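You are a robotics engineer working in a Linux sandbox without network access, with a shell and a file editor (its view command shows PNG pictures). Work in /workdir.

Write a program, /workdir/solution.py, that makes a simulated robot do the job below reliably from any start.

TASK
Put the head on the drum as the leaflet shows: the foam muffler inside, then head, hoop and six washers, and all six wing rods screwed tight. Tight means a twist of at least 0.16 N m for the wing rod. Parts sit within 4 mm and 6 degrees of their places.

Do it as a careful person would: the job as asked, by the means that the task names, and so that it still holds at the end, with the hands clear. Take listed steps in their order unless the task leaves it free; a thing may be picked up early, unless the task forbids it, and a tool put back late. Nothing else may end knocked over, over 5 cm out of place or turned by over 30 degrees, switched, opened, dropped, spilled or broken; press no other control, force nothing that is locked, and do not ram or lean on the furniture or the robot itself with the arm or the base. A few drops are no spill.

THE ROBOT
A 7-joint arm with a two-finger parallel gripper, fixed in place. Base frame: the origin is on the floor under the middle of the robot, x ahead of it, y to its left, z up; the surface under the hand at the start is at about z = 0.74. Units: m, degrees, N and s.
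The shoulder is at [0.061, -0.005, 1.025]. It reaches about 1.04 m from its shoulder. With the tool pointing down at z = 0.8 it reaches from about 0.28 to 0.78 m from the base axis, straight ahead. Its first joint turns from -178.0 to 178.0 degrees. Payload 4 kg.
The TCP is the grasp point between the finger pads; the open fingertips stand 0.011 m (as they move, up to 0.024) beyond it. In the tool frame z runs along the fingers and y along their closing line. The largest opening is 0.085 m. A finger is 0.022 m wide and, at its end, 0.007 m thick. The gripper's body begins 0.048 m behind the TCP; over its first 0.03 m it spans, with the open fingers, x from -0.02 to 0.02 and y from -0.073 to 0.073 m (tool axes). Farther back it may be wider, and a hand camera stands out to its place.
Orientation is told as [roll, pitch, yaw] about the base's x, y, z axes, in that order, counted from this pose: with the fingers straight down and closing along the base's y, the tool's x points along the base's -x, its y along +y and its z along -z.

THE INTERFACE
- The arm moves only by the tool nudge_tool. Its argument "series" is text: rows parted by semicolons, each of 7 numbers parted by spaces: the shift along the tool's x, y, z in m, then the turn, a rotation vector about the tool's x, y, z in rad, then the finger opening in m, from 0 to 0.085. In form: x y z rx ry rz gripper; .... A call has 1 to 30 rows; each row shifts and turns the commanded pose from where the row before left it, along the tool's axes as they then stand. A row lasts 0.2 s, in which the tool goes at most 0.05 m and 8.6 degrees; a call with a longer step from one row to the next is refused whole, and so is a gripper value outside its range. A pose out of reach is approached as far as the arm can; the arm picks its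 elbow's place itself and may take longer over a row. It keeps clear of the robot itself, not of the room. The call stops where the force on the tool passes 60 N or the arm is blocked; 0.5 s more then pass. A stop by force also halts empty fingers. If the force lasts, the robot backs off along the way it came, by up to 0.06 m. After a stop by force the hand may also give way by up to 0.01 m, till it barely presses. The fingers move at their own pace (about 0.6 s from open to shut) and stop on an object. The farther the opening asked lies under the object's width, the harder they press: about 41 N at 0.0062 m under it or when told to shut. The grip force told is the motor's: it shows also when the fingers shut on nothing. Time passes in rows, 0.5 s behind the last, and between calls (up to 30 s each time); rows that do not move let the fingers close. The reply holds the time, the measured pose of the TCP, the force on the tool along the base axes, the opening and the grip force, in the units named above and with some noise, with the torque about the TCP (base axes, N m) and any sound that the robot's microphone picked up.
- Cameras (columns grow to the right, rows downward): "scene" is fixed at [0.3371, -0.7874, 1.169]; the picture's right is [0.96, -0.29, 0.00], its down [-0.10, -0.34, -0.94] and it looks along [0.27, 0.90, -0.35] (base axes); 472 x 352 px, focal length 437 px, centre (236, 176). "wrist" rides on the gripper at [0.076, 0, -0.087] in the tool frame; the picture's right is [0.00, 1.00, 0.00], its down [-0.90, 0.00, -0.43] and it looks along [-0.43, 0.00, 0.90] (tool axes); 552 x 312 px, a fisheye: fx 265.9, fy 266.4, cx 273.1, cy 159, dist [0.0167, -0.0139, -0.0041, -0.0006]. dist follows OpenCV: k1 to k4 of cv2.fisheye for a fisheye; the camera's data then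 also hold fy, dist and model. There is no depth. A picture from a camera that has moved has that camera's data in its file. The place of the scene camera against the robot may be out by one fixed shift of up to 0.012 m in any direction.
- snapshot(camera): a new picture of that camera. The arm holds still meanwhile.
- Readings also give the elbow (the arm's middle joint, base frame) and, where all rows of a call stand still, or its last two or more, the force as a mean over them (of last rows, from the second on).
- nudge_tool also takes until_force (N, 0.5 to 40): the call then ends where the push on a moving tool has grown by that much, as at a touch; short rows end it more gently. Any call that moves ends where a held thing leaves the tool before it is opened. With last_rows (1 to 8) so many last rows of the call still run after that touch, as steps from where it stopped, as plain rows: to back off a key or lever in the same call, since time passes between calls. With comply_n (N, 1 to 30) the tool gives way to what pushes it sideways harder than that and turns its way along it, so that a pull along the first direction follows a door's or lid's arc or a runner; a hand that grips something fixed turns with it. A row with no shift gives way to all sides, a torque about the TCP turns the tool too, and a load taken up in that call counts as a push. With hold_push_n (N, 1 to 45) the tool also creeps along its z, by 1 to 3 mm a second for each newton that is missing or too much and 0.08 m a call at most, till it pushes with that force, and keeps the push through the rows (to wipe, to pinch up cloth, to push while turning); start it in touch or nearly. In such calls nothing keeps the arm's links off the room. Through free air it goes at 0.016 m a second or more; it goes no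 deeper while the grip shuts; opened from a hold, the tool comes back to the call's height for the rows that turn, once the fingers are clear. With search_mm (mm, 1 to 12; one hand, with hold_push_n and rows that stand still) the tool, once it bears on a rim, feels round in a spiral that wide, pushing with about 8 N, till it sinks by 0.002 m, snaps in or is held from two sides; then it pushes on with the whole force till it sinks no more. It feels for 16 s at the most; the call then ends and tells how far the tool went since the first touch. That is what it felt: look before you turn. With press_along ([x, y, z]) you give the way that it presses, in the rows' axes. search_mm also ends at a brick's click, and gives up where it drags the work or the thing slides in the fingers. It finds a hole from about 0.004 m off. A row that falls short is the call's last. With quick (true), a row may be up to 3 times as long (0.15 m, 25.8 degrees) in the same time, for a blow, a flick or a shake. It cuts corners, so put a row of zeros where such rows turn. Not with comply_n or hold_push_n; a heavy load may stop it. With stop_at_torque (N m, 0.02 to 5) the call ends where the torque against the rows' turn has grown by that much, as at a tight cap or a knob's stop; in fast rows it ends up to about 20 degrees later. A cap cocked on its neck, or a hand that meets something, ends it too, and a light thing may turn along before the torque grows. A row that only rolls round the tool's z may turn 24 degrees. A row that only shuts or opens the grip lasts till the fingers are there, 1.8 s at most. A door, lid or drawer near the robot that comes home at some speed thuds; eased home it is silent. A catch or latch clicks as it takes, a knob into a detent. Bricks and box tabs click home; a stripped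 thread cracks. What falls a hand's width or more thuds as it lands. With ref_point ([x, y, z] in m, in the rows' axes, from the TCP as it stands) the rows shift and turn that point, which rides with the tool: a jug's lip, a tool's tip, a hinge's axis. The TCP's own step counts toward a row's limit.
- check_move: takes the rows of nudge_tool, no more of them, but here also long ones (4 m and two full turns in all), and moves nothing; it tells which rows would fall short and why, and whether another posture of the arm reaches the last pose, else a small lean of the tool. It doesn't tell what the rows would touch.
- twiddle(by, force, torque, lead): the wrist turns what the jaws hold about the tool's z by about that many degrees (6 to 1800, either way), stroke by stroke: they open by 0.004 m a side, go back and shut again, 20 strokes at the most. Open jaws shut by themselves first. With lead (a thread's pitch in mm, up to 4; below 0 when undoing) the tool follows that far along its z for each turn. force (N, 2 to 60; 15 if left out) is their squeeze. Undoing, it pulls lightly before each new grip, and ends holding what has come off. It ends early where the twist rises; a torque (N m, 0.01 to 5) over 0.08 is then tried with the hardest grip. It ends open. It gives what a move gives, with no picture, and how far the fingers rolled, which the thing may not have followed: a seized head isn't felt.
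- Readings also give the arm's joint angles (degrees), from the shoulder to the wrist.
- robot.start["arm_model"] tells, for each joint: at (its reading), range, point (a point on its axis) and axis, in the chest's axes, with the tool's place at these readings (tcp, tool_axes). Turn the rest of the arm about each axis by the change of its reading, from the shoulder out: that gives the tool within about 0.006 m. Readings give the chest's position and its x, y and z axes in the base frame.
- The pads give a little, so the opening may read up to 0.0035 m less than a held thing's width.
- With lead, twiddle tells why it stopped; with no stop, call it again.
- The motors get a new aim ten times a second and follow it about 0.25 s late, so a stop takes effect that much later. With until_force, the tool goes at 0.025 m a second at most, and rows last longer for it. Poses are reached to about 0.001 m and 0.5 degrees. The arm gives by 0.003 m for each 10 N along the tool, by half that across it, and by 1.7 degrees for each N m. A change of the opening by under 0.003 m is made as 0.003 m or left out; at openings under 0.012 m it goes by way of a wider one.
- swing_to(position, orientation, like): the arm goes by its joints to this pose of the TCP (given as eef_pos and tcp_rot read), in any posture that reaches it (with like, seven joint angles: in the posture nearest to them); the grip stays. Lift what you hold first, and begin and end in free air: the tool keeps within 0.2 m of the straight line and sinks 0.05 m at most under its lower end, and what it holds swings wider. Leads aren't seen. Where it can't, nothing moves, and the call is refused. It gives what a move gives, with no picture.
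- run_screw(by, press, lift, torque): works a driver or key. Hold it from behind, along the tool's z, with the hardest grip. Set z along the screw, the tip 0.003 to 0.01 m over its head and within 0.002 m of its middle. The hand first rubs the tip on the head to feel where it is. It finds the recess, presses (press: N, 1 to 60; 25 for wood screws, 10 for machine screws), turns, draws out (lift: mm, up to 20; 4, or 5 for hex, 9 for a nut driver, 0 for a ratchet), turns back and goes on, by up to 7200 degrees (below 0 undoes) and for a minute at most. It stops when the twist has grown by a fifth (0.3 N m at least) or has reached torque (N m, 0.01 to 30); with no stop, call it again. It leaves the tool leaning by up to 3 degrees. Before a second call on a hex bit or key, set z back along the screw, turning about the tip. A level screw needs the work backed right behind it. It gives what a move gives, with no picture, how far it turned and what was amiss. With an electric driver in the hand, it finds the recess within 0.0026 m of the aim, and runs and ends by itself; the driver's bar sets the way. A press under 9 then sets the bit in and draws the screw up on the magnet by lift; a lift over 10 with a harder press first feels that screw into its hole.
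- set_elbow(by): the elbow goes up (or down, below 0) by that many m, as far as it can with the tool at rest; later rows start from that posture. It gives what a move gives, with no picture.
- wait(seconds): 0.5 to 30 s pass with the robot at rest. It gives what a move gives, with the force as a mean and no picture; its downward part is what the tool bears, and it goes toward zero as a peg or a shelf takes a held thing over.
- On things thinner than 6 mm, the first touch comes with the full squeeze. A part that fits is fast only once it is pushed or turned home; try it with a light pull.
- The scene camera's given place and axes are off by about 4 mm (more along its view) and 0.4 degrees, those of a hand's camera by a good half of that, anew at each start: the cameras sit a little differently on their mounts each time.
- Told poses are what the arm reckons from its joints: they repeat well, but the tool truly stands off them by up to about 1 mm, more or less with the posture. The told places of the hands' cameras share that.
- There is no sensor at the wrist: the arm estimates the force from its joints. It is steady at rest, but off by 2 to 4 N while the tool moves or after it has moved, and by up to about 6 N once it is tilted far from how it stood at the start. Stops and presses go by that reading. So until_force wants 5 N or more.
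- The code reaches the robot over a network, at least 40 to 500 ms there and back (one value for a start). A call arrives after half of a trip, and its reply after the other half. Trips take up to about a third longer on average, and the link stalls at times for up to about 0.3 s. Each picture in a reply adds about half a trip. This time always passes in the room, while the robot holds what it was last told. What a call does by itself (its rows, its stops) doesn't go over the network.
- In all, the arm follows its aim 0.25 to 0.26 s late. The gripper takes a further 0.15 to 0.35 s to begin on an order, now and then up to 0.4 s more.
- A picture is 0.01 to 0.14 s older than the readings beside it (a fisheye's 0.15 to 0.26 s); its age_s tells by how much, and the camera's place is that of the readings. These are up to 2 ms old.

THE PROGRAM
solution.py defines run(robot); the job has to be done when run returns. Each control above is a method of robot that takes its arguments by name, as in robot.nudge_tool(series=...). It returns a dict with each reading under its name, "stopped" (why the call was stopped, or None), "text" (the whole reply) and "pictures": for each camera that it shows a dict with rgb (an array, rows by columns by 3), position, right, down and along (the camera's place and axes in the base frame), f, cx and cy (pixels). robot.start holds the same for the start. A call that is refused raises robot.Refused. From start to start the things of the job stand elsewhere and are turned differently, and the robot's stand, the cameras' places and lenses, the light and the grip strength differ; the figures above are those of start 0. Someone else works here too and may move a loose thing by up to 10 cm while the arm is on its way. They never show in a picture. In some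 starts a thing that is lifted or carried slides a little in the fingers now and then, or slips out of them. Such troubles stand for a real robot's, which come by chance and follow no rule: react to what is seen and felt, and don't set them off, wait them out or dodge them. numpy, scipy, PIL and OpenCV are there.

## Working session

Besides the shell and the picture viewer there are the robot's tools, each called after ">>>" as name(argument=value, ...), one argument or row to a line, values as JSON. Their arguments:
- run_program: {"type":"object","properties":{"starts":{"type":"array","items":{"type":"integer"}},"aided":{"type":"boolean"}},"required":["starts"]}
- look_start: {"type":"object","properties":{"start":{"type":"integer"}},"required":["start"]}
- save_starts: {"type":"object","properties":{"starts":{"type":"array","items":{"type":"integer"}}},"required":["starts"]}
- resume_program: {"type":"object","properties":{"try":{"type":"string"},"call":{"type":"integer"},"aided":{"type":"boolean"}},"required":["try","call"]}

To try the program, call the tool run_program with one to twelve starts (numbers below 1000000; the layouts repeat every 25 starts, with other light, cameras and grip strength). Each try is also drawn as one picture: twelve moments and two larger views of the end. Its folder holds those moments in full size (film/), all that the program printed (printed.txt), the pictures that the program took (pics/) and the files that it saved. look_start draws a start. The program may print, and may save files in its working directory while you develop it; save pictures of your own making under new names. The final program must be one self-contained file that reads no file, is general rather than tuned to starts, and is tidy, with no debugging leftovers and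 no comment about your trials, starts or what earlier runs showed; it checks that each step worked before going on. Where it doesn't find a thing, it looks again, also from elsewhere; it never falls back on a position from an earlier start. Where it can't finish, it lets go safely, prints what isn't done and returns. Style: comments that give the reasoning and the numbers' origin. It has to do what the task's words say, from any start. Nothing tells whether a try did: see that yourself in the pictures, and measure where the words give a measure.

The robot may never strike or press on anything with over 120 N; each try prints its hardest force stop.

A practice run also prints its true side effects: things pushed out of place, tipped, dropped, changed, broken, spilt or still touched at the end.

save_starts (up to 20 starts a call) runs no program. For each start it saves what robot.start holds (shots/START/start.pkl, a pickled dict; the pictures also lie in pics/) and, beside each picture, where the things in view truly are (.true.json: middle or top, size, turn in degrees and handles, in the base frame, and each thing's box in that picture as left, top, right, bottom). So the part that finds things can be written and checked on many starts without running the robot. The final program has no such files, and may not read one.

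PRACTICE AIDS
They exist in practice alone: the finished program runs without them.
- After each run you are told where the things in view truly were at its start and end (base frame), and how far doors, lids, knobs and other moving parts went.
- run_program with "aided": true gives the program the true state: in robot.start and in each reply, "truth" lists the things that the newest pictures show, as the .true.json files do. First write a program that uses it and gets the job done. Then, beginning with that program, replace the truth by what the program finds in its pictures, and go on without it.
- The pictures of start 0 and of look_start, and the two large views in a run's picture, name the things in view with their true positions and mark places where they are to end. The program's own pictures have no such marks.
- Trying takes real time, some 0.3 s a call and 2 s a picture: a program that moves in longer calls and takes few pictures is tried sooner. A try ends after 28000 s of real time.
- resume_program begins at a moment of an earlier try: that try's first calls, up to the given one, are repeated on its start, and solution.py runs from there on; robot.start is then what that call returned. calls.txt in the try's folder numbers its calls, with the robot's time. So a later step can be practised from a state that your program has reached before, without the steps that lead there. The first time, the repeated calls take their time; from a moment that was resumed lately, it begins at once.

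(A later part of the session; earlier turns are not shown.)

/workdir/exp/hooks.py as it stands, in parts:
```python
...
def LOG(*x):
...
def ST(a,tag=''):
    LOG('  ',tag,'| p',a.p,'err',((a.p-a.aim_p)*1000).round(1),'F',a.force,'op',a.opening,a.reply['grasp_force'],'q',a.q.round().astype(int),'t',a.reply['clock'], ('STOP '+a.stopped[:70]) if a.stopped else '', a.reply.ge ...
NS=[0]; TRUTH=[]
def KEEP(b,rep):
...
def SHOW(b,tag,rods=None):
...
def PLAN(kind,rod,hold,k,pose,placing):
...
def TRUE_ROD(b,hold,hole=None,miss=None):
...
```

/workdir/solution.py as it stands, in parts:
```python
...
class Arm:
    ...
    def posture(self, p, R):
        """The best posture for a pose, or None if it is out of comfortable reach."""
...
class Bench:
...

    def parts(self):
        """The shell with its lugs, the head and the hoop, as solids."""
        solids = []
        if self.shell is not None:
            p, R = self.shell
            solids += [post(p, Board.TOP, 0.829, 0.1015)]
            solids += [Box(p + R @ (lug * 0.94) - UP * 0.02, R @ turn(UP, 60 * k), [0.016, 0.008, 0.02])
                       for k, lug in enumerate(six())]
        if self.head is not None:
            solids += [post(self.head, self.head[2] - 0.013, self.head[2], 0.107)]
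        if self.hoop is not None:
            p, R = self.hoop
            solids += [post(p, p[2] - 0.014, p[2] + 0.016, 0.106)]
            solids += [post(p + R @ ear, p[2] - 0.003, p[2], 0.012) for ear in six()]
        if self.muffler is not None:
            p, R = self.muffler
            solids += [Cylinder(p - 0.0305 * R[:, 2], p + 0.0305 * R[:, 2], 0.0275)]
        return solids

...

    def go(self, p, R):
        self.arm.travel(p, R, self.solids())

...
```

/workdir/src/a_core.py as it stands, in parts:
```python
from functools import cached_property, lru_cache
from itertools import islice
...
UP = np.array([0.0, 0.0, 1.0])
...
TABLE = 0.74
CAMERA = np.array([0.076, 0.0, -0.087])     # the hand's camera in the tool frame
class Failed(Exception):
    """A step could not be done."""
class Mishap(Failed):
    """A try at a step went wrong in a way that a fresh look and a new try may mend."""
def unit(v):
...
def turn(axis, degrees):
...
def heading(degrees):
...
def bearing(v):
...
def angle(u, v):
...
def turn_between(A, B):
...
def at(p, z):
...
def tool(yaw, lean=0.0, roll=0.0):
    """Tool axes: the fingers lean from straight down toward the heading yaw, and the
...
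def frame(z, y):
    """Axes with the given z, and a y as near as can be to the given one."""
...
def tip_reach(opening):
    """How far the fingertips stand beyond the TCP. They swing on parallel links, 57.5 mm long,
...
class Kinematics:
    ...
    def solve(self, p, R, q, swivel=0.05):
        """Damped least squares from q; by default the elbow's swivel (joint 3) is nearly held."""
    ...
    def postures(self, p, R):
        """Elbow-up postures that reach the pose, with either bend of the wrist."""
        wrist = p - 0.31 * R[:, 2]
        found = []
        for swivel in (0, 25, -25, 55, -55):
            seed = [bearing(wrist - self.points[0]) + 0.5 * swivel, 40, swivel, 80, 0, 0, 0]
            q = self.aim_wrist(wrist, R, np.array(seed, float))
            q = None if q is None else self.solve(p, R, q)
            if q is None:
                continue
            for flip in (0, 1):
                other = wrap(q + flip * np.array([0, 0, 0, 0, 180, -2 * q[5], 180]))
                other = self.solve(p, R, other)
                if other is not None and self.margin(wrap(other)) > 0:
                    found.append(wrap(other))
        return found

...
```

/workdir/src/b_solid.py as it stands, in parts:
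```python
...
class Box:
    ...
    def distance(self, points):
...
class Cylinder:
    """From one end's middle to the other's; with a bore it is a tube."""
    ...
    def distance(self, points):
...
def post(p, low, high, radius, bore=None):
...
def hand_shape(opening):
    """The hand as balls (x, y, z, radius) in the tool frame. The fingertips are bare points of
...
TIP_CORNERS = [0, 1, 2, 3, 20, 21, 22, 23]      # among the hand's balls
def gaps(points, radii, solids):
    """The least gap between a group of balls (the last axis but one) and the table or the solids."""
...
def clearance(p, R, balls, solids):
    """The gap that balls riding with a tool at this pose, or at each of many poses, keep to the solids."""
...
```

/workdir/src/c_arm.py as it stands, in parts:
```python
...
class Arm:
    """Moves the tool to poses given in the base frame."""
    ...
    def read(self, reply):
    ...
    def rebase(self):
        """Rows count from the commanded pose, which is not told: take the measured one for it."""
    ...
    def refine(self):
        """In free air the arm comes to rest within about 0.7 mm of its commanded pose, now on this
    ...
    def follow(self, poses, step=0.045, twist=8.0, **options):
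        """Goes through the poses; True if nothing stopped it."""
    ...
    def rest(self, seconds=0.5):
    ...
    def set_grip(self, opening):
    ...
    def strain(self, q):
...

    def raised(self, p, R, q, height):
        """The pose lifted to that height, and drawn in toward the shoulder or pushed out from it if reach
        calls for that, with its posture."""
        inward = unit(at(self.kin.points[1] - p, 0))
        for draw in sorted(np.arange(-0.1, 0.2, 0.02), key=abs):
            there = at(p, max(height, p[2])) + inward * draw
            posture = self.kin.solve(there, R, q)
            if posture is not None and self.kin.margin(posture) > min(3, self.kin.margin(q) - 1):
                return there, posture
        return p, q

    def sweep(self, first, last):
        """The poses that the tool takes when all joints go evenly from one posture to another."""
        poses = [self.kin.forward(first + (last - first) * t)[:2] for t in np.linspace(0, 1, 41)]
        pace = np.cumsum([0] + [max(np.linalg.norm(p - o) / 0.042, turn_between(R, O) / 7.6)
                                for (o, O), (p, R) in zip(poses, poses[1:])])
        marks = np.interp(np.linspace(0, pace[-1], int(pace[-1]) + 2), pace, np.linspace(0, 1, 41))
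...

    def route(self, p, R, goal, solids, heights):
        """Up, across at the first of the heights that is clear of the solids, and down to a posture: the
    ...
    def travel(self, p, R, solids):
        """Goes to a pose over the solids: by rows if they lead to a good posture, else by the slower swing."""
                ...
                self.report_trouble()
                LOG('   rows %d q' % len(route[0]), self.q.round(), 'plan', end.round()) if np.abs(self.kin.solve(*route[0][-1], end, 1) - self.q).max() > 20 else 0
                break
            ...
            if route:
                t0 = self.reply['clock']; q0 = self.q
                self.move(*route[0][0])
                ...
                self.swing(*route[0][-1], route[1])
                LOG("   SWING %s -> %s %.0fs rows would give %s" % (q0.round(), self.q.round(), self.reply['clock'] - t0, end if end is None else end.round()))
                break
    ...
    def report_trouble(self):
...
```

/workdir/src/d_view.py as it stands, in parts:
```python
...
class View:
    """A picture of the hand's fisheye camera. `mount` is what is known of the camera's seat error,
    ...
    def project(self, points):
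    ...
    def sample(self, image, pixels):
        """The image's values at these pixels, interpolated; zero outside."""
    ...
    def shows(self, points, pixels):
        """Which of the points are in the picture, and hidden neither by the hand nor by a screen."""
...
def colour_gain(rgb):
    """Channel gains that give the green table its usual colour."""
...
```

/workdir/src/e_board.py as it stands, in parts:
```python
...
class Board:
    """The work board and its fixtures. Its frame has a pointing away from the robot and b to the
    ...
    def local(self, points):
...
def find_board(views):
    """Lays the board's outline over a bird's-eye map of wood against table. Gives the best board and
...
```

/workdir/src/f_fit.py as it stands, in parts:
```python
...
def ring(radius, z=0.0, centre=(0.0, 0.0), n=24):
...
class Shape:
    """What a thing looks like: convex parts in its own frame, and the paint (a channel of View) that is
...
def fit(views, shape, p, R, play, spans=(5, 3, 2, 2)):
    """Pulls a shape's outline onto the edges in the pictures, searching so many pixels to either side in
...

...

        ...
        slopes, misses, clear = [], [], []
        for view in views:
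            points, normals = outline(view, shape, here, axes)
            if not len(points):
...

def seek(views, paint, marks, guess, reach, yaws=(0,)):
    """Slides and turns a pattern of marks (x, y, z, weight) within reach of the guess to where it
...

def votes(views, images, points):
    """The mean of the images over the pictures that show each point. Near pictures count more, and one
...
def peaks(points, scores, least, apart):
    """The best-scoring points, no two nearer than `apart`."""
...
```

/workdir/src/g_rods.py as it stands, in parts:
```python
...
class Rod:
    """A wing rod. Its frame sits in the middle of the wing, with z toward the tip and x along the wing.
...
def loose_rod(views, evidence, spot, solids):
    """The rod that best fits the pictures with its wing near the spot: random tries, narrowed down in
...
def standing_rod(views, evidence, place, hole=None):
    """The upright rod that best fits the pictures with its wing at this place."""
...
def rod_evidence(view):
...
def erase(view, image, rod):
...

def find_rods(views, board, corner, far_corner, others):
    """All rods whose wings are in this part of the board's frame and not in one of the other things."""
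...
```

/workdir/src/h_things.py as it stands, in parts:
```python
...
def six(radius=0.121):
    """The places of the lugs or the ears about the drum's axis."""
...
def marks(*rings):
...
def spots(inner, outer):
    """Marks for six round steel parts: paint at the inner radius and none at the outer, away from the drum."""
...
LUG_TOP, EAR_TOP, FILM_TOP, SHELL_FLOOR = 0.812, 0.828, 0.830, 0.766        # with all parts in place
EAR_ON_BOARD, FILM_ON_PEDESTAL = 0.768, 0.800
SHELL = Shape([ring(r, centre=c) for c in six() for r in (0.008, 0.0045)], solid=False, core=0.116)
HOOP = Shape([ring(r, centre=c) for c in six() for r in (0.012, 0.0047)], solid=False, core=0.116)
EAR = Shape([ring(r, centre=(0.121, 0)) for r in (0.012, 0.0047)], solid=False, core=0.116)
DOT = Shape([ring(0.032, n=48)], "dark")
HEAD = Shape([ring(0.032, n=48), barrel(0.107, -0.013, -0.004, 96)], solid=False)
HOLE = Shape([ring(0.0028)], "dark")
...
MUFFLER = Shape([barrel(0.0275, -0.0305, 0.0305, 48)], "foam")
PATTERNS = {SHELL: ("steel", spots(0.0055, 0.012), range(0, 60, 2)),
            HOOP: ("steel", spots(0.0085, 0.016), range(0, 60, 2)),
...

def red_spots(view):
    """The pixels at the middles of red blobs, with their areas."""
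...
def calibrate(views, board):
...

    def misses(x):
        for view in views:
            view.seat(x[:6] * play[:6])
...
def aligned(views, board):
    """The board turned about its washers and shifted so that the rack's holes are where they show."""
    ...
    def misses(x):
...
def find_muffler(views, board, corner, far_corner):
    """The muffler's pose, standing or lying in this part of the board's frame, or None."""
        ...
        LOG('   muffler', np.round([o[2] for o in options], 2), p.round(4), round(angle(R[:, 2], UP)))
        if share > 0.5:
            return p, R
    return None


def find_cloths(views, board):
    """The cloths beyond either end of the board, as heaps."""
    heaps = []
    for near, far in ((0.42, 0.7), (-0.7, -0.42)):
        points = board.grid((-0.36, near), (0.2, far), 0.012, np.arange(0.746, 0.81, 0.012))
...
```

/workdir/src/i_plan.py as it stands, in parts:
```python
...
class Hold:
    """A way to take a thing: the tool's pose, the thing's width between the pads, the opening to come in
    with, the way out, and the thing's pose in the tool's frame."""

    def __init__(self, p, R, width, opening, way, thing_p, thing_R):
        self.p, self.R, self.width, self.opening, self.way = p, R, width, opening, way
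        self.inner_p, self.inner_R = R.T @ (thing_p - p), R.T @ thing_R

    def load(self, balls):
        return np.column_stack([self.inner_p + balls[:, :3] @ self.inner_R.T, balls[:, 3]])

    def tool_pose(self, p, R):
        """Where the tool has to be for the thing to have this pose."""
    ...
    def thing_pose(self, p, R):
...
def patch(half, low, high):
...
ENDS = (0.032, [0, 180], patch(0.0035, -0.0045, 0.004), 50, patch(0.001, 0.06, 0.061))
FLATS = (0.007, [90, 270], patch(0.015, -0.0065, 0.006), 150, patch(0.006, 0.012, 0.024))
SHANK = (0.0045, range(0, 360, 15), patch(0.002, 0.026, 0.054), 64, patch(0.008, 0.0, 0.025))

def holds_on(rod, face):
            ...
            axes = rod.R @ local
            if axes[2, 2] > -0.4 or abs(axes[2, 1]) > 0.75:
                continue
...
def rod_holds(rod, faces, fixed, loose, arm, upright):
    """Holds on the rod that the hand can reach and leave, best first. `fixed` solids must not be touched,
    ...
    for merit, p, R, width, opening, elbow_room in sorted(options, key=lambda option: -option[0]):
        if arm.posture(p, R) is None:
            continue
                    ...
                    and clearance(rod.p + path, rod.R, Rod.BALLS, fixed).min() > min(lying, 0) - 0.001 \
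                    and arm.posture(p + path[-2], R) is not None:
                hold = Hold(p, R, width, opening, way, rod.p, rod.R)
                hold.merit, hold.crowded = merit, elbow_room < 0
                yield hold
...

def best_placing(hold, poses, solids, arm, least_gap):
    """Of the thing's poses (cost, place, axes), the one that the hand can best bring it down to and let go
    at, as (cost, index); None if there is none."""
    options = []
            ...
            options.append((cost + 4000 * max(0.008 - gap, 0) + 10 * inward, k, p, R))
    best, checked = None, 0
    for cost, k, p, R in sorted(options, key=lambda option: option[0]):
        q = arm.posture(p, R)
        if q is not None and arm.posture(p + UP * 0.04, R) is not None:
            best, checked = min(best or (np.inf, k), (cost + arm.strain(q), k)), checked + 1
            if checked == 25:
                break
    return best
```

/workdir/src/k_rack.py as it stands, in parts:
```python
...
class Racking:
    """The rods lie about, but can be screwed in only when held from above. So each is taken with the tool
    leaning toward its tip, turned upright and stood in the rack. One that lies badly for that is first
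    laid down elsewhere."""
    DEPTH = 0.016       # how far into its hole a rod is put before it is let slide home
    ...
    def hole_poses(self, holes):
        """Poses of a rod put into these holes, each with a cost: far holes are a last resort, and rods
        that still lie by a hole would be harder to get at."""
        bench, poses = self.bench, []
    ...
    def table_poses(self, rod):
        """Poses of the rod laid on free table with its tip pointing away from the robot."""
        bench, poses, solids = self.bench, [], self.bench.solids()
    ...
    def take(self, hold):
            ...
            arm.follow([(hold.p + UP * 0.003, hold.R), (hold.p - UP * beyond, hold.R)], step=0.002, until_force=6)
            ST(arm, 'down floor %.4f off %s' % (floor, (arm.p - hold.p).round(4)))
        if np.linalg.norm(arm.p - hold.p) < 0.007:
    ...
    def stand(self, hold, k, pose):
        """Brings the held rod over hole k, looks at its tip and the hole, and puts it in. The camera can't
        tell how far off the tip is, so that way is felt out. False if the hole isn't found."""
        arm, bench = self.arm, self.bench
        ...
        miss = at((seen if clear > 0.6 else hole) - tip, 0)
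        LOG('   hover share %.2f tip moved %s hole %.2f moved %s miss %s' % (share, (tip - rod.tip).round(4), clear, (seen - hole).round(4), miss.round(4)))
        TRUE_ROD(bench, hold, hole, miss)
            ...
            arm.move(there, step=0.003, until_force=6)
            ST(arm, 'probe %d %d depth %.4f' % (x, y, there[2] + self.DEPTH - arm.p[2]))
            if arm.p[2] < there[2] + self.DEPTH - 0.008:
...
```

```bash
cd /workdir; python3 - <<'EOF'
import re
def sub(f,a,b):
    s=open(f).read(); assert s.count(a)==1,(f,a,s.count(a)); open(f,'w').write(s.replace(a,b))
def cut(f,a,b,new):
    s=open(f).read(); i=s.index(a); j=len(s) if b is None else s.index(b,i); open(f,'w').write(s[:i]+new+s[j:])

f='src/c_arm.py'
sub(f,'''    def raised(self''','''    def reaches(self, p, R):
        return bool(self.postures(p, R))

    def raised(self''')
sub(f,'''        pace = np.cumsum([0] + [max(np.linalg.norm(p - o) / 0.042, turn_between(R, O) / 7.6)
                                for (o, O), (p, R) in zip(poses, poses[1:])])''','''        step, twist = (0.03, 5.5) if len(self.load) else (0.042, 7.6)
        pace = np.cumsum([0] + [max(np.linalg.norm(p - o) / step, turn_between(R, O) / twist)
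                                for (o, O), (p, R) in zip(poses, poses[1:])])''')
sub(f,"LOG('   rows %d q' % len(route[0]), self.q.round(), 'plan', end.round()) if np.abs(self.kin.solve(*route[0][-1], end, 1) - self.q).max() > 20 else 0","ROWS(self, route, end)")
sub(f,"t0 = self.reply['clock']; q0 = self.q","MARK(self)")
cut(f,'                LOG("   SWING','                break\n        else','                SWUNG(self, end)\n')

f='src/f_fit.py'
cut(f,'def seek(','def votes(','''def seek(views, paint, marks, guess, reach, yaws, lifts):
    """Slides, turns and lifts a pattern of marks (x, y, z, weight) within reach of the guess to where it
    gathers most paint."""
    steps = np.arange(-reach, reach + 0.001, 0.003)
    grid = guess + np.array([(x, y, z) for x in steps for y in steps for z in lifts])
    images = [cv2.GaussianBlur(getattr(view, paint), (0, 0), 1.5) * view.free for view in views]
    scores = np.zeros((len(yaws), len(grid)))
    for score, yaw in zip(scores, yaws):
        points = grid[:, None] + marks[:, :3] @ turn(UP, yaw).T
        for view, image in zip(views, images):
            score += view.sample(image, view.project(points)) @ marks[:, 3]
    k, i = np.unravel_index(np.argmax(scores), scores.shape)
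    return grid[i], turn(UP, yaws[k])


''')

f='src/g_rods.py'
cut(f,'def find_rods(',None,'''def racked_rod(views, evidence, board, k):
    """The rod that stands in this hole of the rack, if any."""
    hole = board.rack_holes[k]
    place = hole + UP * Rod.COLLAR
    near = [i for i, view in enumerate(views) if all(view.shows(p, view.project(p)) for p in place + ring(0.008, n=4))]
    near = sorted(near, key=lambda i: np.linalg.norm(views[i].origin - place))[:4]
    if not near or any(seen_hole(views[i], hole) is not None for i in near):
        return None
    rod = standing_rod([views[i] for i in near], [evidence[i] for i in near], place, k)
    REJECT(rod, rod.merit > 25 and rod.share > 0.55)
    return rod if rod.merit > 25 and rod.share > 0.55 else None


def find_rods(views, board, corner, far_corner, others):
    """All rods whose wings are in this part of the board's frame and not in one of the other things."""
    evidence, rods = [rod_evidence(view) for view in views], []

    def note(rod):
        rods.append(rod)
        for view, image in zip(views, evidence):
            erase(view, image, rod)

    def blobs(points):
        return votes(views, [cv2.GaussianBlur(image, (0, 0), 3.5) for image in evidence], points)

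    for k, hole in enumerate(board.rack_holes):
        if np.all((corner < board.local(hole)[:2]) & (board.local(hole)[:2] < far_corner)):
            rod = racked_rod(views, evidence, board, k)
            if rod is not None:
                note(rod)
    solids = board.solids + others
    points = board.grid(corner, far_corner, 0.004, np.arange(TABLE + 0.004, 0.86, 0.005))
    # A wing is at most half its length off what it rests on, or a neck's length over the rack.
    gap = gaps(points[:, None], 0, board.solids)
    points = points[(gap > 0.002) & ((gap < 0.018) | (board.rack.distance(points) < 0.03))]
    points = points[gaps(points[:, None], 0, others) > 0.002]
    for spot in peaks(points, blobs(points), 0.05, 0.012)[:40]:
        near = [k for k, view in enumerate(views) if view.shows(spot, view.project(spot))]
        near = sorted(near, key=lambda k: np.linalg.norm(views[k].origin - spot))[:4]
        if len(near) < 2 or blobs(spot[None])[0] < 0.04:        # it was part of a rod found before
            continue
        rod = loose_rod([views[k] for k in near], [evidence[k] for k in near], spot, solids)
        REJECT(rod, rod.merit > 90 and rod.share > 0.42)
        if rod.merit > 90 and rod.share > 0.42:
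            note(rod)
    return rods
''')
sub(f,'def racked_rod(','''def seen_hole(view, hole):
    """Where an empty hole of the rack shows in the picture, if it does."""
    if angle(view.origin - hole, UP) < 35:
        p, _, share = fit([view], HOLE, hole, np.eye(3), [0.006, 0.006, 0, 0, 0, 0], (7, 4, 2, 2))
        if share > 0.85 and view.sample(view.free, view.project(p + ring(0.005))).min() > 0.5:
            return p
    return None


def racked_rod(''')

f='src/h_things.py'
cut(f,'    for view in views:\n        for hole in board.rack_holes:','    def misses(x):\n        other','''    pairs += [(hole, seen_hole(view, hole), 1) for view in views for hole in board.rack_holes]
    pairs = [pair for pair in pairs if pair[1] is not None]

''')
cut(f,'PATTERNS = {','def red_spots','''STANDING_MUFFLER = Shape(MUFFLER.parts + [ring(0.0275, 0.0305, n=48)], "foam", solid=False)
PATTERNS = {SHELL: ("steel", spots(0.0055, 0.012), range(0, 60, 2)),
            HOOP: ("steel", spots(0.0085, 0.016), range(0, 60, 2)),
            HEAD: ("dark", marks((ring(0.027), 1), (ring(0.012), 0.5), (ring(0.038), -1.5)), [0])}
FLAT = [0.003, 0.003, 0, 0, 0, 2]       # play for a thing that lies level at a known height
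FREE = [0.005, 0.005, 0.008, 6, 6, 2]


def find_round(views, shape, guess):
    """The pose of the shell, the hoop or the head, or None: first it is sought level and near the guess,
    then as far off as someone may have moved it, then at any height and tilted."""
    paint, pattern, yaws = PATTERNS[shape]
    lifts = np.arange(0.752, 0.86, 0.012) - guess[2]
    for reach, lifts, play in ((0.012, [0], FLAT), (0.12, [0], FLAT), (0.09, lifts, FREE)):
        p, R = seek(views, paint, pattern, guess, reach, yaws, lifts)
        p, R, share = fit(views, shape, p, R, play, (4, 3, 2, 2) if play is FLAT else (14, 10, 7, 5, 3, 2, 2))
        LOG('   round', round(share, 2), p.round(4), round(bearing(R[:, 0]), 2), 'tilt %.1f' % angle(R[:, 2], UP))
        if share > 0.55:
            return p, R
    return None


''')
sub(f,'DOT = Shape([ring(0.032, n=48)], "dark")\n','')
sub(f,"HEAD = Shape(","EAR_RIM = Shape(EAR.parts[:1], solid=False, core=0.116)\nHEAD = Shape(")
cut(f,'        if share > 0.5:\n            return p, R\n    return None\n\n\ndef find_cloths','def find_cloths','''        if share > 0.5:
            if abs(R[2, 2]) > 0.85:
                upright = frame(R[:, 2] * np.sign(R[2, 2]), R[:, 1])
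                p, R, share = fit(near, STANDING_MUFFLER, p, upright, [0.003] * 3 + [5] * 3, (3, 2, 2, 2))
            return p, R
    return None


''')

f='src/i_plan.py'
sub(f,'if arm.posture(p, R) is None:','if not arm.reaches(p, R):')
sub(f,'and arm.posture(p + path[-2], R) is not None:','and arm.reaches(p + path[-2], R):')
sub(f,'''        q = arm.posture(p, R)
        if q is not None and arm.posture(p + UP * 0.04, R) is not None:
            best, checked = min(best or (np.inf, k), (cost + arm.strain(q), k)), checked + 1
            if checked == 25:
                break
    return best''','''        postures = arm.postures(p, R)
        if postures and arm.reaches(p + UP * 0.04, R):
            found.append((cost + arm.strain(postures[0]), k))
            if len(found) == 25:
                break
    return min(found)[1] if found else None''')
sub(f,'    best, checked = None, 0\n','    found = []\n')
sub(f,'''the one that the hand can best bring it down to and let go
    at, as (cost, index); None if there is none."""''','''the number of the one that the hand can best bring it down to
    and let go at; None if there is none."""''')
sub(f,"SHANK = (0.0045, range(0, 360, 15), patch(0.002, 0.026, 0.054), 64,","SHANK = (0.0045, range(0, 360, 15), patch(0.005, 0.026, 0.054), 170,")
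sub(f,"abs(axes[2, 1]) > 0.75","abs(axes[2, 1]) > 0.45")
sub(f,'''    def __init__(self, p, R, width, opening, way, thing_p, thing_R):
        self.p, self.R, self.width, self.opening, self.way = p, R, width, opening, way
        self.inner_p, self.inner_R = R.T @ (thing_p - p), R.T @ thing_R

    def load(self, balls):
        return np.column_stack([self.inner_p + balls[:, :3] @ self.inner_R.T, balls[:, 3]])
''','''    def __init__(self, p, R, width, opening, way, thing_p, thing_R, balls, squeeze=0.0):
        self.p, self.R, self.width, self.opening, self.way = p, R, width, opening, way
        self.balls, self.squeeze, self.crowded = balls, squeeze, False
        self.seat(p, R, thing_p, thing_R)

    def seat(self, p, R, thing_p, thing_R):
        self.inner_p, self.inner_R = R.T @ (thing_p - p), R.T @ thing_R

    def load(self):
        return np.column_stack([self.inner_p + self.balls[:, :3] @ self.inner_R.T, self.balls[:, 3]])
''')
sub(f,'''the way out, and the thing's pose in the tool's frame."""''','''the way out, the thing's pose and its bulk as balls, and the opening to shut to."""''')
sub(f,"hold = Hold(p, R, width, opening, way, rod.p, rod.R)\n                hold.merit, hold.crowded = merit, elbow_room < 0","hold = Hold(p, R, width, opening, way, rod.p, rod.R, Rod.BALLS)\n                hold.crowded = elbow_room < 0")
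sub(f,'def best_placing(','''def balls_of(points, radius):
    return np.column_stack([points, np.full(len(points), radius)])


def ranked(holds, fixed, arm, least_gap):
    """Of (cost, hold) pairs, the holds that the hand can come in to and lift from, best first."""
    options = []
    for cost, hold in holds:
        path = hold.p + np.outer([0, 0.012, 0.025, 0.05], hold.way)
        gap = clearance(path, hold.R, hand_shape(hold.opening), fixed).min()
        postures = arm.postures(hold.p, hold.R) if gap > least_gap else []
        if postures and arm.reaches(path[-1], hold.R):
            options.append((cost + 4000 * max(0.008 - gap, 0) + arm.strain(postures[0]), len(options), hold))
    return [hold for *_, hold in sorted(options)]


def muffler_holds(p, R):
    """(Cost, hold) pairs for the muffler: across its round side or, where it lies, across its ends."""
    balls = np.array([(0, 0, z, 0.029) for z in (-0.015, 0.015)])
    for yaw in bearing(R[:, 2]) + np.arange(0, 360, 15):
        for lean in (0, 15, 30, 45):
            axes = tool(yaw, lean)
            along = abs(axes[:, 1] @ R[:, 2])
            if along < 0.1 or along > 0.99:
                # The pads bear over the middle of a lying muffler and on the upper half of a standing one.
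                tcp = p - axes[:, 2] * 0.008 + R[:, 2] * R[2, 2] * 0.006
                width = 0.055 if along < 0.1 else 0.061
                yield 0.3 * lean, Hold(tcp, axes, width, width + 0.02, UP, p, R, balls, width - 0.017)


def head_holds(p, R):
    """(Cost, hold) pairs for the head: one pad 10 mm under its ring and one on top. The hand's body keeps
    off the table only if the fingers point down a little; the head tips into line as they shut."""
    balls = balls_of(np.vstack([ring(0.1, -0.007), ring(0.05, -0.007, n=12)]), 0.008)
    for azimuth in range(0, 360, 4):
        for dip in (22, 30):
            under = p + R @ (-0.107 * heading(azimuth) - 0.013 * UP)
            across = R @ (np.sin(np.radians(dip)) * heading(azimuth) + np.cos(np.radians(dip)) * UP)
            for side in (1, -1):
                axes = R @ tool(azimuth, 90 - dip, 90 * side)
                tcp = under + across * 0.009 + axes[:, 2] * (0.01 - tip_reach(0.018))
                yield 3 * (dip - 22), Hold(tcp, axes, 0.015, 0.036, -axes[:, 2], tcp + axes @ [0, 0.0045 * side, 0.1195],
                                           frame(axes[:, 1] * side, np.cross(axes[:, 1] * side, axes[:, 2])), balls)


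def hoop_holds(p, R, depth):
    """(Cost, hold) pairs for the hoop: from above, on its wall between two ears."""
    balls = balls_of(np.vstack([ring(0.105, -0.006), six()]), 0.01)
    for azimuth in range(30, 360, 60):
        for side in (90, -90):
            tcp = p + R @ (0.1043 * heading(azimuth) + UP * (0.016 - depth + tip_reach(0.003)))
            yield 0, Hold(tcp, R @ tool(azimuth + side), 0.004, 0.024, R[:, 2], p, R, balls)


def best_placing(''')
EOF
cat > src/j_bench.py <<'EOF'


# ---------------------------------------------------------------------------- looking about

class Bench:
    """What is known of the things on the table, and the ways to look at them."""

    def __init__(self, robot):
        self.robot, self.arm = robot, Arm(robot)
        self.mount = np.zeros(6)
        self.gain = colour_gain(robot.start["pictures"]["wrist"]["rgb"])
        self.board = self.shell = self.head = self.hoop = self.muffler = None
        self.rods, self.cloths = [], []
        self.washers, self.screwed = {}, {}     # on the drum, by the number of the lug

    def parts(self, hollow=True):
        """The drum's parts as solids, but for the rods."""
        solids = []
        if self.shell is not None:
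            p, R = self.shell
            solids += [post(p, Board.TOP, 0.829, 0.1015, 0.0945 if hollow else None),
                       post(p, Board.TOP, SHELL_FLOOR + 0.003, 0.1)]
            solids += [Box(p + R @ (lug * 0.94) - UP * 0.02, R @ turn(UP, 60 * k), [0.016, 0.008, 0.02])
                       for k, lug in enumerate(six())]
        if self.head is not None:
            p, R = self.head
            solids += [Cylinder(p - 0.013 * R[:, 2], p, 0.107)]
        if self.hoop is not None:
            p, R = self.hoop
            solids += [Cylinder(p - 0.014 * R[:, 2], p + 0.016 * R[:, 2], 0.106, 0.103)]
            solids += [Cylinder(p + R @ (ear - 0.003 * UP), p + R @ ear, 0.012) for ear in six()]
        if self.muffler is not None:
            p, R = self.muffler
            solids += [Cylinder(p - 0.0305 * R[:, 2], p + 0.0305 * R[:, 2], 0.0275)]
        return solids + [post(p, EAR_TOP, EAR_TOP + 0.009, 0.008) for p in self.washers.values()]

    def fixed(self):
        """All that the hand must not touch."""
        standing = [rod for rod in self.rods if rod.hole is not None] + list(self.screwed.values())
        return self.board.solids + [self.board.leaflet] + self.parts() + [s for rod in standing for s in rod.solids]

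    def loose(self):
        """What takes no harm from a light touch."""
        return self.cloths + [solid for rod in self.rods if rod.hole is None for solid in rod.solids]

    def solids(self):
        return self.fixed() + self.loose() if self.board else []

    def lugs(self):
        return self.shell[0] + six() @ self.shell[1].T

    def go(self, p, R):
        self.arm.travel(p, R, self.solids())

    def picture(self, screened=False):
        """A picture from where the hand is. `screened` takes the shell and the head to hide what is behind."""
        arm = self.arm
        arm.rest()          # the picture is up to 0.26 s older than the readings
        screens = list(self.board.solids) if self.board else []
        if screened:
            screens += [post(self.shell[0], Board.TOP, 0.829, 0.1015),
                        Cylinder(self.head[0] - 0.013 * self.head[1][:, 2], self.head[0], 0.107)]
        reply = self.robot.snapshot(camera="wrist")
        KEEP(self, reply)
        return View(reply["pictures"]["wrist"], self.mount, self.gain, (arm.p, arm.R, arm.opening), screens)

    def vantage(self, eye, target, yaws=(0, 25, -25, 50, -50, 80, -80, 115, -115)):
        """A pose of the tool that has its camera at the eye and the target clear of the fingers in the
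        picture, or None. The camera is best on the far side of the tool, for the last joint's sake."""
        arm, solids, hand = self.arm, self.solids(), hand_shape(round(self.arm.grip, 3))
        options = [tool(bearing(eye) + 180 + yaw, -lean) for yaw in yaws for lean in (12, 2, 24, -10, 36, -22, 48)]
        if len(yaws) > 1 and abs(arm.q[6]) < 70 and arm.aim_R[2, 2] < -0.85:
            options.insert(0, arm.aim_R)
        for R in options:
            x, y, z = R.T @ unit(target - eye)
            p = eye - R @ CAMERA
            if 5 < np.degrees(np.arctan2(-x, z)) < 29 and abs(y) < 0.45 \
                    and clearance(p, R, hand, solids) > 0.016 and arm.reaches(p, R):
                return p, R
        return None

    def look(self, target, offset, screened=False, **options):
        """A picture of the target from this offset in the board's axes, or from higher up or nearer to
        the robot if need be."""
        self.arm.grip = 0.085
        eye = target + self.board.axes @ offset
        for up, back in ((0, 0), (0.02, 0), (0, 0.03), (0.04, 0), (0.02, 0.06), (0.07, 0.03), (0.04, 0.12), (0.1, 0.2)):
            pose = self.vantage(eye + UP * up - unit(at(eye, 0)) * back, target, **options)
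            if pose is not None:
                self.go(*pose)
                return self.picture(screened)
        raise Mishap("there is no place to look from")

    def look_down(self, target, yaws):
        """A picture of a small thing with the tool upright and the camera all but straight over it. Thus an
        error in its height hardly shifts it, and the camera's own error is the same wherever it is used."""
        options = []
        for yaw in yaws:
            R = tool(yaw)
            p = target + UP * 0.175 + R @ ([0.015, 0, 0] - CAMERA)
            postures = self.arm.postures(p, R)
            if postures and clearance(p, R, hand_shape(round(self.arm.grip, 3)), self.solids()) > 0.008:
                options.append((self.arm.strain(postures[0]) + 0.2 * abs(postures[0][6]), yaw, p, R))
        if not options:
            return self.look(target, (0, 0, 0.18))
        self.go(*min(options, key=lambda option: option[0])[2:])
        return self.picture()

    def find_the_board(self):
        """The board from the first picture or, failing that, from pictures all round."""
        arm = self.arm
        views = [View(self.robot.start["pictures"]["wrist"], self.mount, self.gain, (arm.p, arm.R, arm.opening))]
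        board, share = find_board(views)
        for azimuth in (0, 45, -45, 85, -85):
            if share > 0.28:
                break
            self.go(0.5 * heading(azimuth) + UP * 1.08, tool(azimuth + 180, -15))
            views.append(self.picture())
            board, share = find_board(views)
        if share <= 0.28:
            raise Failed("the work board is not in sight")
        self.set_board(board)

    def set_board(self, board):
        """Until they are looked at, the big parts are taken to be where the board has room for them."""
        self.board = board
        self.shell = board.place(0.035, 0, LUG_TOP), board.axes
        self.hoop = board.place(0.025, -0.295, EAR_ON_BOARD), board.axes
        self.head = board.place(0.022, 0.295, FILM_ON_PEDESTAL), board.axes

    def calibrate(self):
        views = []
        for shift in (0.0, 0.03, -0.03):
            row = self.board.place(Board.ROW, -0.29 + shift, Board.STRIP_TOP)
            for yaw, offset in ((-85, (0, -0.03, 0.2)), (0, (0, 0, 0.18)), (85, (0, 0.03, 0.2))):
                views.append(self.look(row, offset, yaws=[yaw]))
            result = calibrate(views, self.board)
            if result is not None:
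                self.mount = result[0]
                self.set_board(result[1])
                return
        raise Failed("the washers are not in sight")

    def tour(self, wide):
        """Pictures of the table before the board and of the board about the rack or, with `wide`, of all."""
        front = (-0.52, -0.38, -0.23, -0.08, 0.07, 0.21, 0.34, 0.47) if wide else (-0.22, -0.09, 0.05, 0.2, 0.33, 0.46)
        stops = [(-0.25, b) for b in front] + [(-0.085, b) for b in reversed(front) if wide or b > 0]
        stops += [(0.08, b) for b in front if wide]
        return [self.look(self.board.place(a + 0.02, b, 0.76), (-0.02, 0, 0.25), screened=True) for a, b in stops]

    def survey(self, wide=False):
        """Looks for the cloths and the rods; gives the pictures."""
        views = self.tour(wide)
        self.cloths = find_cloths(views, self.board)
        self.board = aligned(views, self.board)
        corners = ((-0.38, -0.62), (0.2, 0.6)) if wide else ((-0.35, -0.25), (0.03, 0.55))
        self.rods = find_rods(views, self.board, *corners, self.parts() + self.cloths)
        SHOW(self, 'survey')
        return views

    def study(self, p):
        """Looks closely at the rods about a place, from the side that the rack doesn't hide, and gives the
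        one nearest to it, if any."""
        a, b, _ = self.board.local(p)
        side = 1 if a > Board.ROW else -1
        views = [self.look(p, offset, screened=True) for offset in
                 ((0.012 * side, -0.055, 0.155), (0.055 * side, 0, 0.155), (0.012 * side, 0.055, 0.155))]
        found = find_rods(views, self.board, (a - 0.075, b - 0.075), (a + 0.075, b + 0.075),
                          self.parts() + self.cloths)
        self.rods = found + [rod for rod in self.rods if (rod.hole is not None or np.linalg.norm(rod.p - p) > 0.035)
                             and all(np.linalg.norm(rod.p - new.p) > 0.018 for new in found)]
        SHOW(self, 'study', found)
        return min([rod for rod in found if rod.hole is None and np.linalg.norm(rod.p - p) < 0.05],
                   key=lambda rod: np.linalg.norm(rod.p - p), default=None)

    def over(self, p):
        return [self.look(p, (-0.02, side * 0.06, 0.25)) for side in (-1, 1)]

    def locate(self, shape, guess):
        """Looks for the shell, the head or the hoop about the guess, then all over the board."""
        places = [guess] + [self.board.place(a, b, guess[2]) for a in (0.02, -0.17) for b in (0.3, 0.15, 0, -0.15, -0.3)]
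        for place in sorted(places, key=lambda place: np.linalg.norm(place - guess)):
            views = self.over(place)
            pose = find_round(views, shape, place)
            if pose is not None and np.linalg.norm((pose[0] - place)[:2]) > 0.03:
                views = self.over(pose[0])
                pose = find_round(views, shape, pose[0])
            if pose is not None:
                ROUND(self, shape, pose, views)
                return pose
        raise Failed("a part of the drum is not in sight")

    def locate_muffler(self, guess):
        """Looks closely for the muffler about the guess, or else all over the table first."""
        for _ in range(4):
            if guess is None:
                pose = find_muffler(self.tour(wide=True), self.board, (-0.38, -0.6), (0.2, 0.6))
            else:
                a, b, _ = self.board.local(guess)
                views = [self.look(guess, offset) for offset in ((0, -0.07, 0.2), (-0.07, 0, 0.2), (0, 0.07, 0.2))]
                pose = find_muffler(views, self.board, (a - 0.15, b - 0.2), (a + 0.15, b + 0.2))
                if pose is not None and np.linalg.norm(pose[0] - guess) < 0.04:
                    self.muffler = pose
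                    MUFF(self, pose)
                    return
            guess = pose and pose[0]
        raise Failed("the muffler is not in sight")
EOF
cat > src/k_hand.py <<'EOF'


# ---------------------------------------------------------------------------- taking and putting down

class Hand:
    """Takes things, lets go of them, and gets clear after a mishap."""

    def __init__(self, bench):
        self.bench, self.arm, self.hold = bench, bench.arm, None

    def grip(self, hold):
        """Comes in along the hold's way and shuts the fingers; a mishap if they don't find the thing."""
        arm, bench = self.arm, self.bench
        arm.grip = hold.opening
        bench.go(hold.p + hold.way * 0.05, hold.R)
        arm.move(hold.p + hold.way * 0.012, step=0.015, until_force=12)
        if not arm.stopped:
            arm.refine()
            # Heights are known to a millimetre or two, so a hold that reaches to the floor feels for it.
            floor = clearance(hold.p, hold.R, hand_shape(hold.width)[TIP_CORNERS], bench.board.solids)
            feel = floor < 0.002 and hold.way[2] > 0.5
            last = [(hold.p + UP * 0.003, hold.R), (hold.p - UP * (floor + 0.004), hold.R)] if feel else [(hold.p, hold.R)]
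            arm.follow(last, step=0.002 if feel else 0.004, until_force=6 if feel else 9)
            ST(arm, 'down floor %.4f off %s' % (floor, (arm.p - hold.p).round(4)))
            if feel and arm.stopped:
                arm.shift(UP * (floor + tip_reach(hold.width) - tip_reach(hold.opening)))
        if np.linalg.norm(arm.p - hold.p) < 0.007:
            arm.set_grip(hold.squeeze)
            ST(arm, 'shut')
            if self.has(hold):
                self.hold, arm.load = hold, hold.load()
                return
        self.let_go(hold.opening, hold.way)
        raise Mishap("the fingers missed a thing")

    def has(self, hold):
        arm = self.arm
        if hold.squeeze > 0.02:     # foam yields to the opening asked, and shows only by its force
            return arm.reply["grasp_force"] > 1.5
        return arm.opening > 0.0015 and abs(arm.opening - hold.width) < 0.004

    def take(self, hold, lift=0.07):
        """Grips a thing and lifts it."""
        arm = self.arm
        self.grip(hold)
        out = hold.p + (hold.way if hold.way[2] > 0.5 else UP) * 0.05
        arm.follow([(out, hold.R), (out + UP * (lift - 0.05), hold.R)], step=0.012)
        ST(arm, 'lifted')
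        arm.report_trouble()
        if not self.has(hold):
            raise Mishap("a thing slipped from the fingers")

    def let_go(self, opening, way=UP):
        arm = self.arm
        arm.set_grip(opening)
        self.hold, arm.load = None, np.zeros((0, 4))
        arm.shift(way * 0.05, step=0.012)

    def lay_down(self, pose, opening=None):
        """Brings the held thing down to a pose, or as far as it goes, and lets go."""
        p, R = self.hold.tool_pose(*pose)
        self.bench.go(p + UP * 0.03, R)
        self.arm.move(p, step=0.005, until_force=6)
        self.let_go(opening or self.hold.opening)

    def get_clear(self):
        """Puts back what is still in the fingers, and lifts the hand."""
        arm, hold = self.arm, self.hold
        arm.rest()
        arm.rebase()
        if hold is not None and self.has(hold):
            try:
                self.bench.go(hold.p + UP * 0.06, hold.R)
                arm.move(hold.p - UP * 0.002, step=0.005, until_force=6)
            except Failed:
                arm.move(at(arm.p, TABLE), step=0.005, until_force=6)
            self.let_go(hold.opening, hold.way)
        self.hold, arm.load = None, np.zeros((0, 4))
        arm.set_grip(max(arm.opening + 0.006, 0.03))
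        arm.move(arm.raised(arm.p, arm.R, arm.q, 0.93)[0], step=0.02)

    @contextmanager
    def mending(self):
        """Runs one try at a step, and gets clear if it ends in a mishap."""
        try:
            yield
        except Mishap as mishap:
            LOG('MISHAP', mishap, 't', self.arm.reply['clock'])
            self.get_clear()
EOF
git mv 2>/dev/null; rm src/k_rack.py; cat > src/l_rack.py <<'EOF'


# ---------------------------------------------------------------------------- standing the rods in the rack

class Racking:
    """The rods lie about, but can be screwed in only when held from above. So each is taken with the tool
    leaning toward its tip, turned upright and stood in the rack. One that lies badly for that is first
    laid down elsewhere."""
    DEPTH = 0.016       # how far into its hole a rod is put before it is let slide home

    def __init__(self, hand):
        self.hand, self.bench, self.arm = hand, hand.bench, hand.arm

    def hole_poses(self, holes):
        """Poses of a rod put into these holes, each with a cost: far holes are a last resort, and rods
        that still lie by a hole would be harder to get at."""
        bench, poses = self.bench, []
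        for k in holes:
            hole = bench.board.rack_holes[k]
            cost = 30 * (not self.arm.reaches(hole + UP * 0.09, tool(bearing(hole) + 180)))
            cost += sum(12 for rod in bench.rods if rod.hole is None and np.linalg.norm((rod.p - hole)[:2]) < 0.06)
            poses += [(cost, hole + UP * (Rod.TIP - self.DEPTH), frame(-UP, heading(yaw)))
                      for yaw in range(0, 360, 15)]
        return poses

    def table_poses(self, rod):
        """Poses of the rod laid on free table with its tip pointing away from the robot."""
        poses, flat = [], at(rod.axis, 0) + 1e-6
        level = turn(np.cross(rod.axis, flat), angle(rod.axis, flat) * 0.8) @ rod.R
        for cost, p in self.bench.free_places(0.06):
            for yaw in (-60, -35, 35, 60):
                R = turn(UP, bearing(p) + yaw - bearing(level[:, 2])) @ level
                low = clearance(p, R, Rod.BALLS, [])
                poses.append((cost + 30 * np.linalg.norm(p - rod.p), p + UP * (0.003 - low), R))
        return poses

    def plan(self, rod, force):
        """A hold on the rod, the hole to put it in (None for the table) and its pose there; or None. Only
        with `force` may the fingers push other rods aside."""
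        bench, arm = self.bench, self.arm
        rods, bench.rods = bench.rods, [other for other in bench.rods if other is not rod]
        fixed, loose = bench.fixed(), bench.loose()
        holes = [k for k in range(6) if all(other.hole != k for other in rods)]
        ways = (((ENDS, FLATS), True, self.hole_poses(holes), 0.003),
                ((ENDS, FLATS, SHANK), False, self.table_poses(rod), -0.001))
        bench.rods = rods
        for faces, upright, poses, least_gap in ways:
            for hold in islice(rod_holds(rod, faces, fixed, loose, arm, upright), 8):
                k = None if hold.crowded and not force else best_placing(hold, poses, fixed + loose, arm, least_gap)
                if k is not None:
                    return hold, holes[k // 24] if upright else None, poses[k][1:]
        return None

    def stand(self, k, pose):
        """Brings the held rod over hole k, looks at its tip and the hole, and puts it in. The camera can't
        tell how far off the tip is, so that way is felt out. False if the hole isn't found."""
        arm, bench, hold = self.arm, self.bench, self.hand.hold
        p, R = hold.tool_pose(*pose)
        bench.go(p + UP * (self.DEPTH + 0.008), R)
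        view = bench.picture()
        rod = Rod(*hold.thing_pose(arm.p, arm.R))
        place, axes, share = fit([view], Rod.STEM_SHAPE, rod.p, rod.R, [0.0007] * 3 + [3] * 3, (8, 5, 3, 2, 2))
        tip = Rod(place, axes).tip if share > 0.4 else rod.tip
        hole = bench.board.rack_holes[k]
        seen, _, clear = fit([view], HOLE, hole, np.eye(3), [0.001] * 3 + [0] * 3, (5, 3, 2))
        miss = at((seen if clear > 0.6 else hole) - tip, 0)
        LOG('   hover share %.2f tip moved %s hole %.2f moved %s miss %s' % (share, (tip - rod.tip).round(4), clear, (seen - hole).round(4), miss.round(4)))
        TRUE_ROD(bench, hold)
        aim = at(arm.p + miss, p[2])
        ahead = unit(at(hole - view.origin, 0))
        aside = np.cross(UP, ahead)
        for x, y in ((0, 0), (-2, 0), (2, 0), (-4, 0), (4, 0), (1, 2), (1, -2), (-1, 2), (-1, -2), (-6, 0), (6, 0)):
            there = aim + (x * ahead + y * aside) / 1000
            arm.move(there + UP * (self.DEPTH + 0.004), R, step=0.004)
            arm.report_trouble()
            arm.move(there, step=0.003, until_force=6)
            ST(arm, 'probe %d %d depth %.4f' % (x, y, there[2] + self.DEPTH - arm.p[2]))
            if arm.p[2] < there[2] + self.DEPTH - 0.008:
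                return True
            arm.move(at(arm.aim_p, there[2] + self.DEPTH + 0.004))
        return False

    def move(self, rod, hold, k, pose):
        hand, bench = self.hand, self.bench
        PLAN(rod, hold, k, pose)
        bench.rods.remove(rod)
        try:
            hand.take(hold)
        except Mishap:
            bench.rods.append(rod)
            raise
        if k is not None and self.stand(k, pose):
            hand.let_go(hold.opening)
            bench.rods.append(Rod(pose[0] - UP * (Rod.TIP - Rod.COLLAR - self.DEPTH), pose[1], k))
            return
        if k is not None:
            self.arm.shift(UP * 0.03)
            poses = self.table_poses(rod)
            k = best_placing(hold, poses, bench.solids(), self.arm, -0.001)
            if k is None:
                raise Mishap("there is no room to lay a rod down")
            pose = poses[k][1:]
        hand.lay_down(pose)
        bench.rods.append(Rod(*pose))

    def run(self, force=False, wanted=lambda rod: True):
        """Racks the loose rods that can be got at, those nearest to the rack first, while it is empty."""
        bench, passed = self.bench, []
        for _ in range(24):
            waiting = [rod for rod in bench.rods if rod.hole is None and wanted(rod)
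                       and all(np.linalg.norm(rod.p - p) > 0.015 for p in passed)]
            if not waiting:
                return
            rod = min(waiting, key=lambda rod: bench.board.rack.distance(rod.p))
            with self.hand.mending():
                rod = bench.study(rod.p + 0.012 * rod.axis)
                plan = rod and self.plan(rod, force)
                if plan:
                    self.move(rod, *plan)
                elif rod:
                    LOG('no plan', bench.board.local(rod.p))
                    passed.append(rod.p)

    def rack_all(self):
        """Goes on till pictures show a rod in the rack for each lug that has none."""
        bench = self.bench
        for attempt in range(6):
            self.run()
            self.run()
            self.run(force=True)
            bench.survey()
            if len(bench.rods) + len(bench.screwed) < 6:
                bench.survey(wide=True)
            if sum(rod.hole is not None for rod in bench.rods) + len(bench.screwed) >= 6:
                return True
        return False
EOF
python3 - <<'EOF'
def sub(f,a,b):
    s=open(f).read(); assert s.count(a)==1,(f,a,s.count(a)); open(f,'w').write(s.replace(a,b))
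sub('/workdir/src/j_bench.py','''    def go(self, p, R):''','''    def free_places(self, room):
        """Places on the table before the board with that much room about them, each with a cost."""
        places = self.board.grid((-0.27, -0.3), (-0.22, 0.4), 0.04, [TABLE])
        gap = np.min([solid.distance(places + UP * 0.02) for solid in self.solids()], 0)
        return [(300 * max(0.1 - g, 0), p) for g, p in zip(gap, places) if g > room and 0.4 < np.hypot(*p[:2]) < 0.62]

    def go(self, p, R):''')
sub('/workdir/src/j_bench.py','def parts(self, hollow=True):','def parts(self):')
sub('/workdir/src/j_bench.py','0.0945 if hollow else None','0.0945')
sub('/workdir/src/a_core.py','from functools import','from contextlib import contextmanager\nfrom functools import')
EOF
```

```text
(no output)
```

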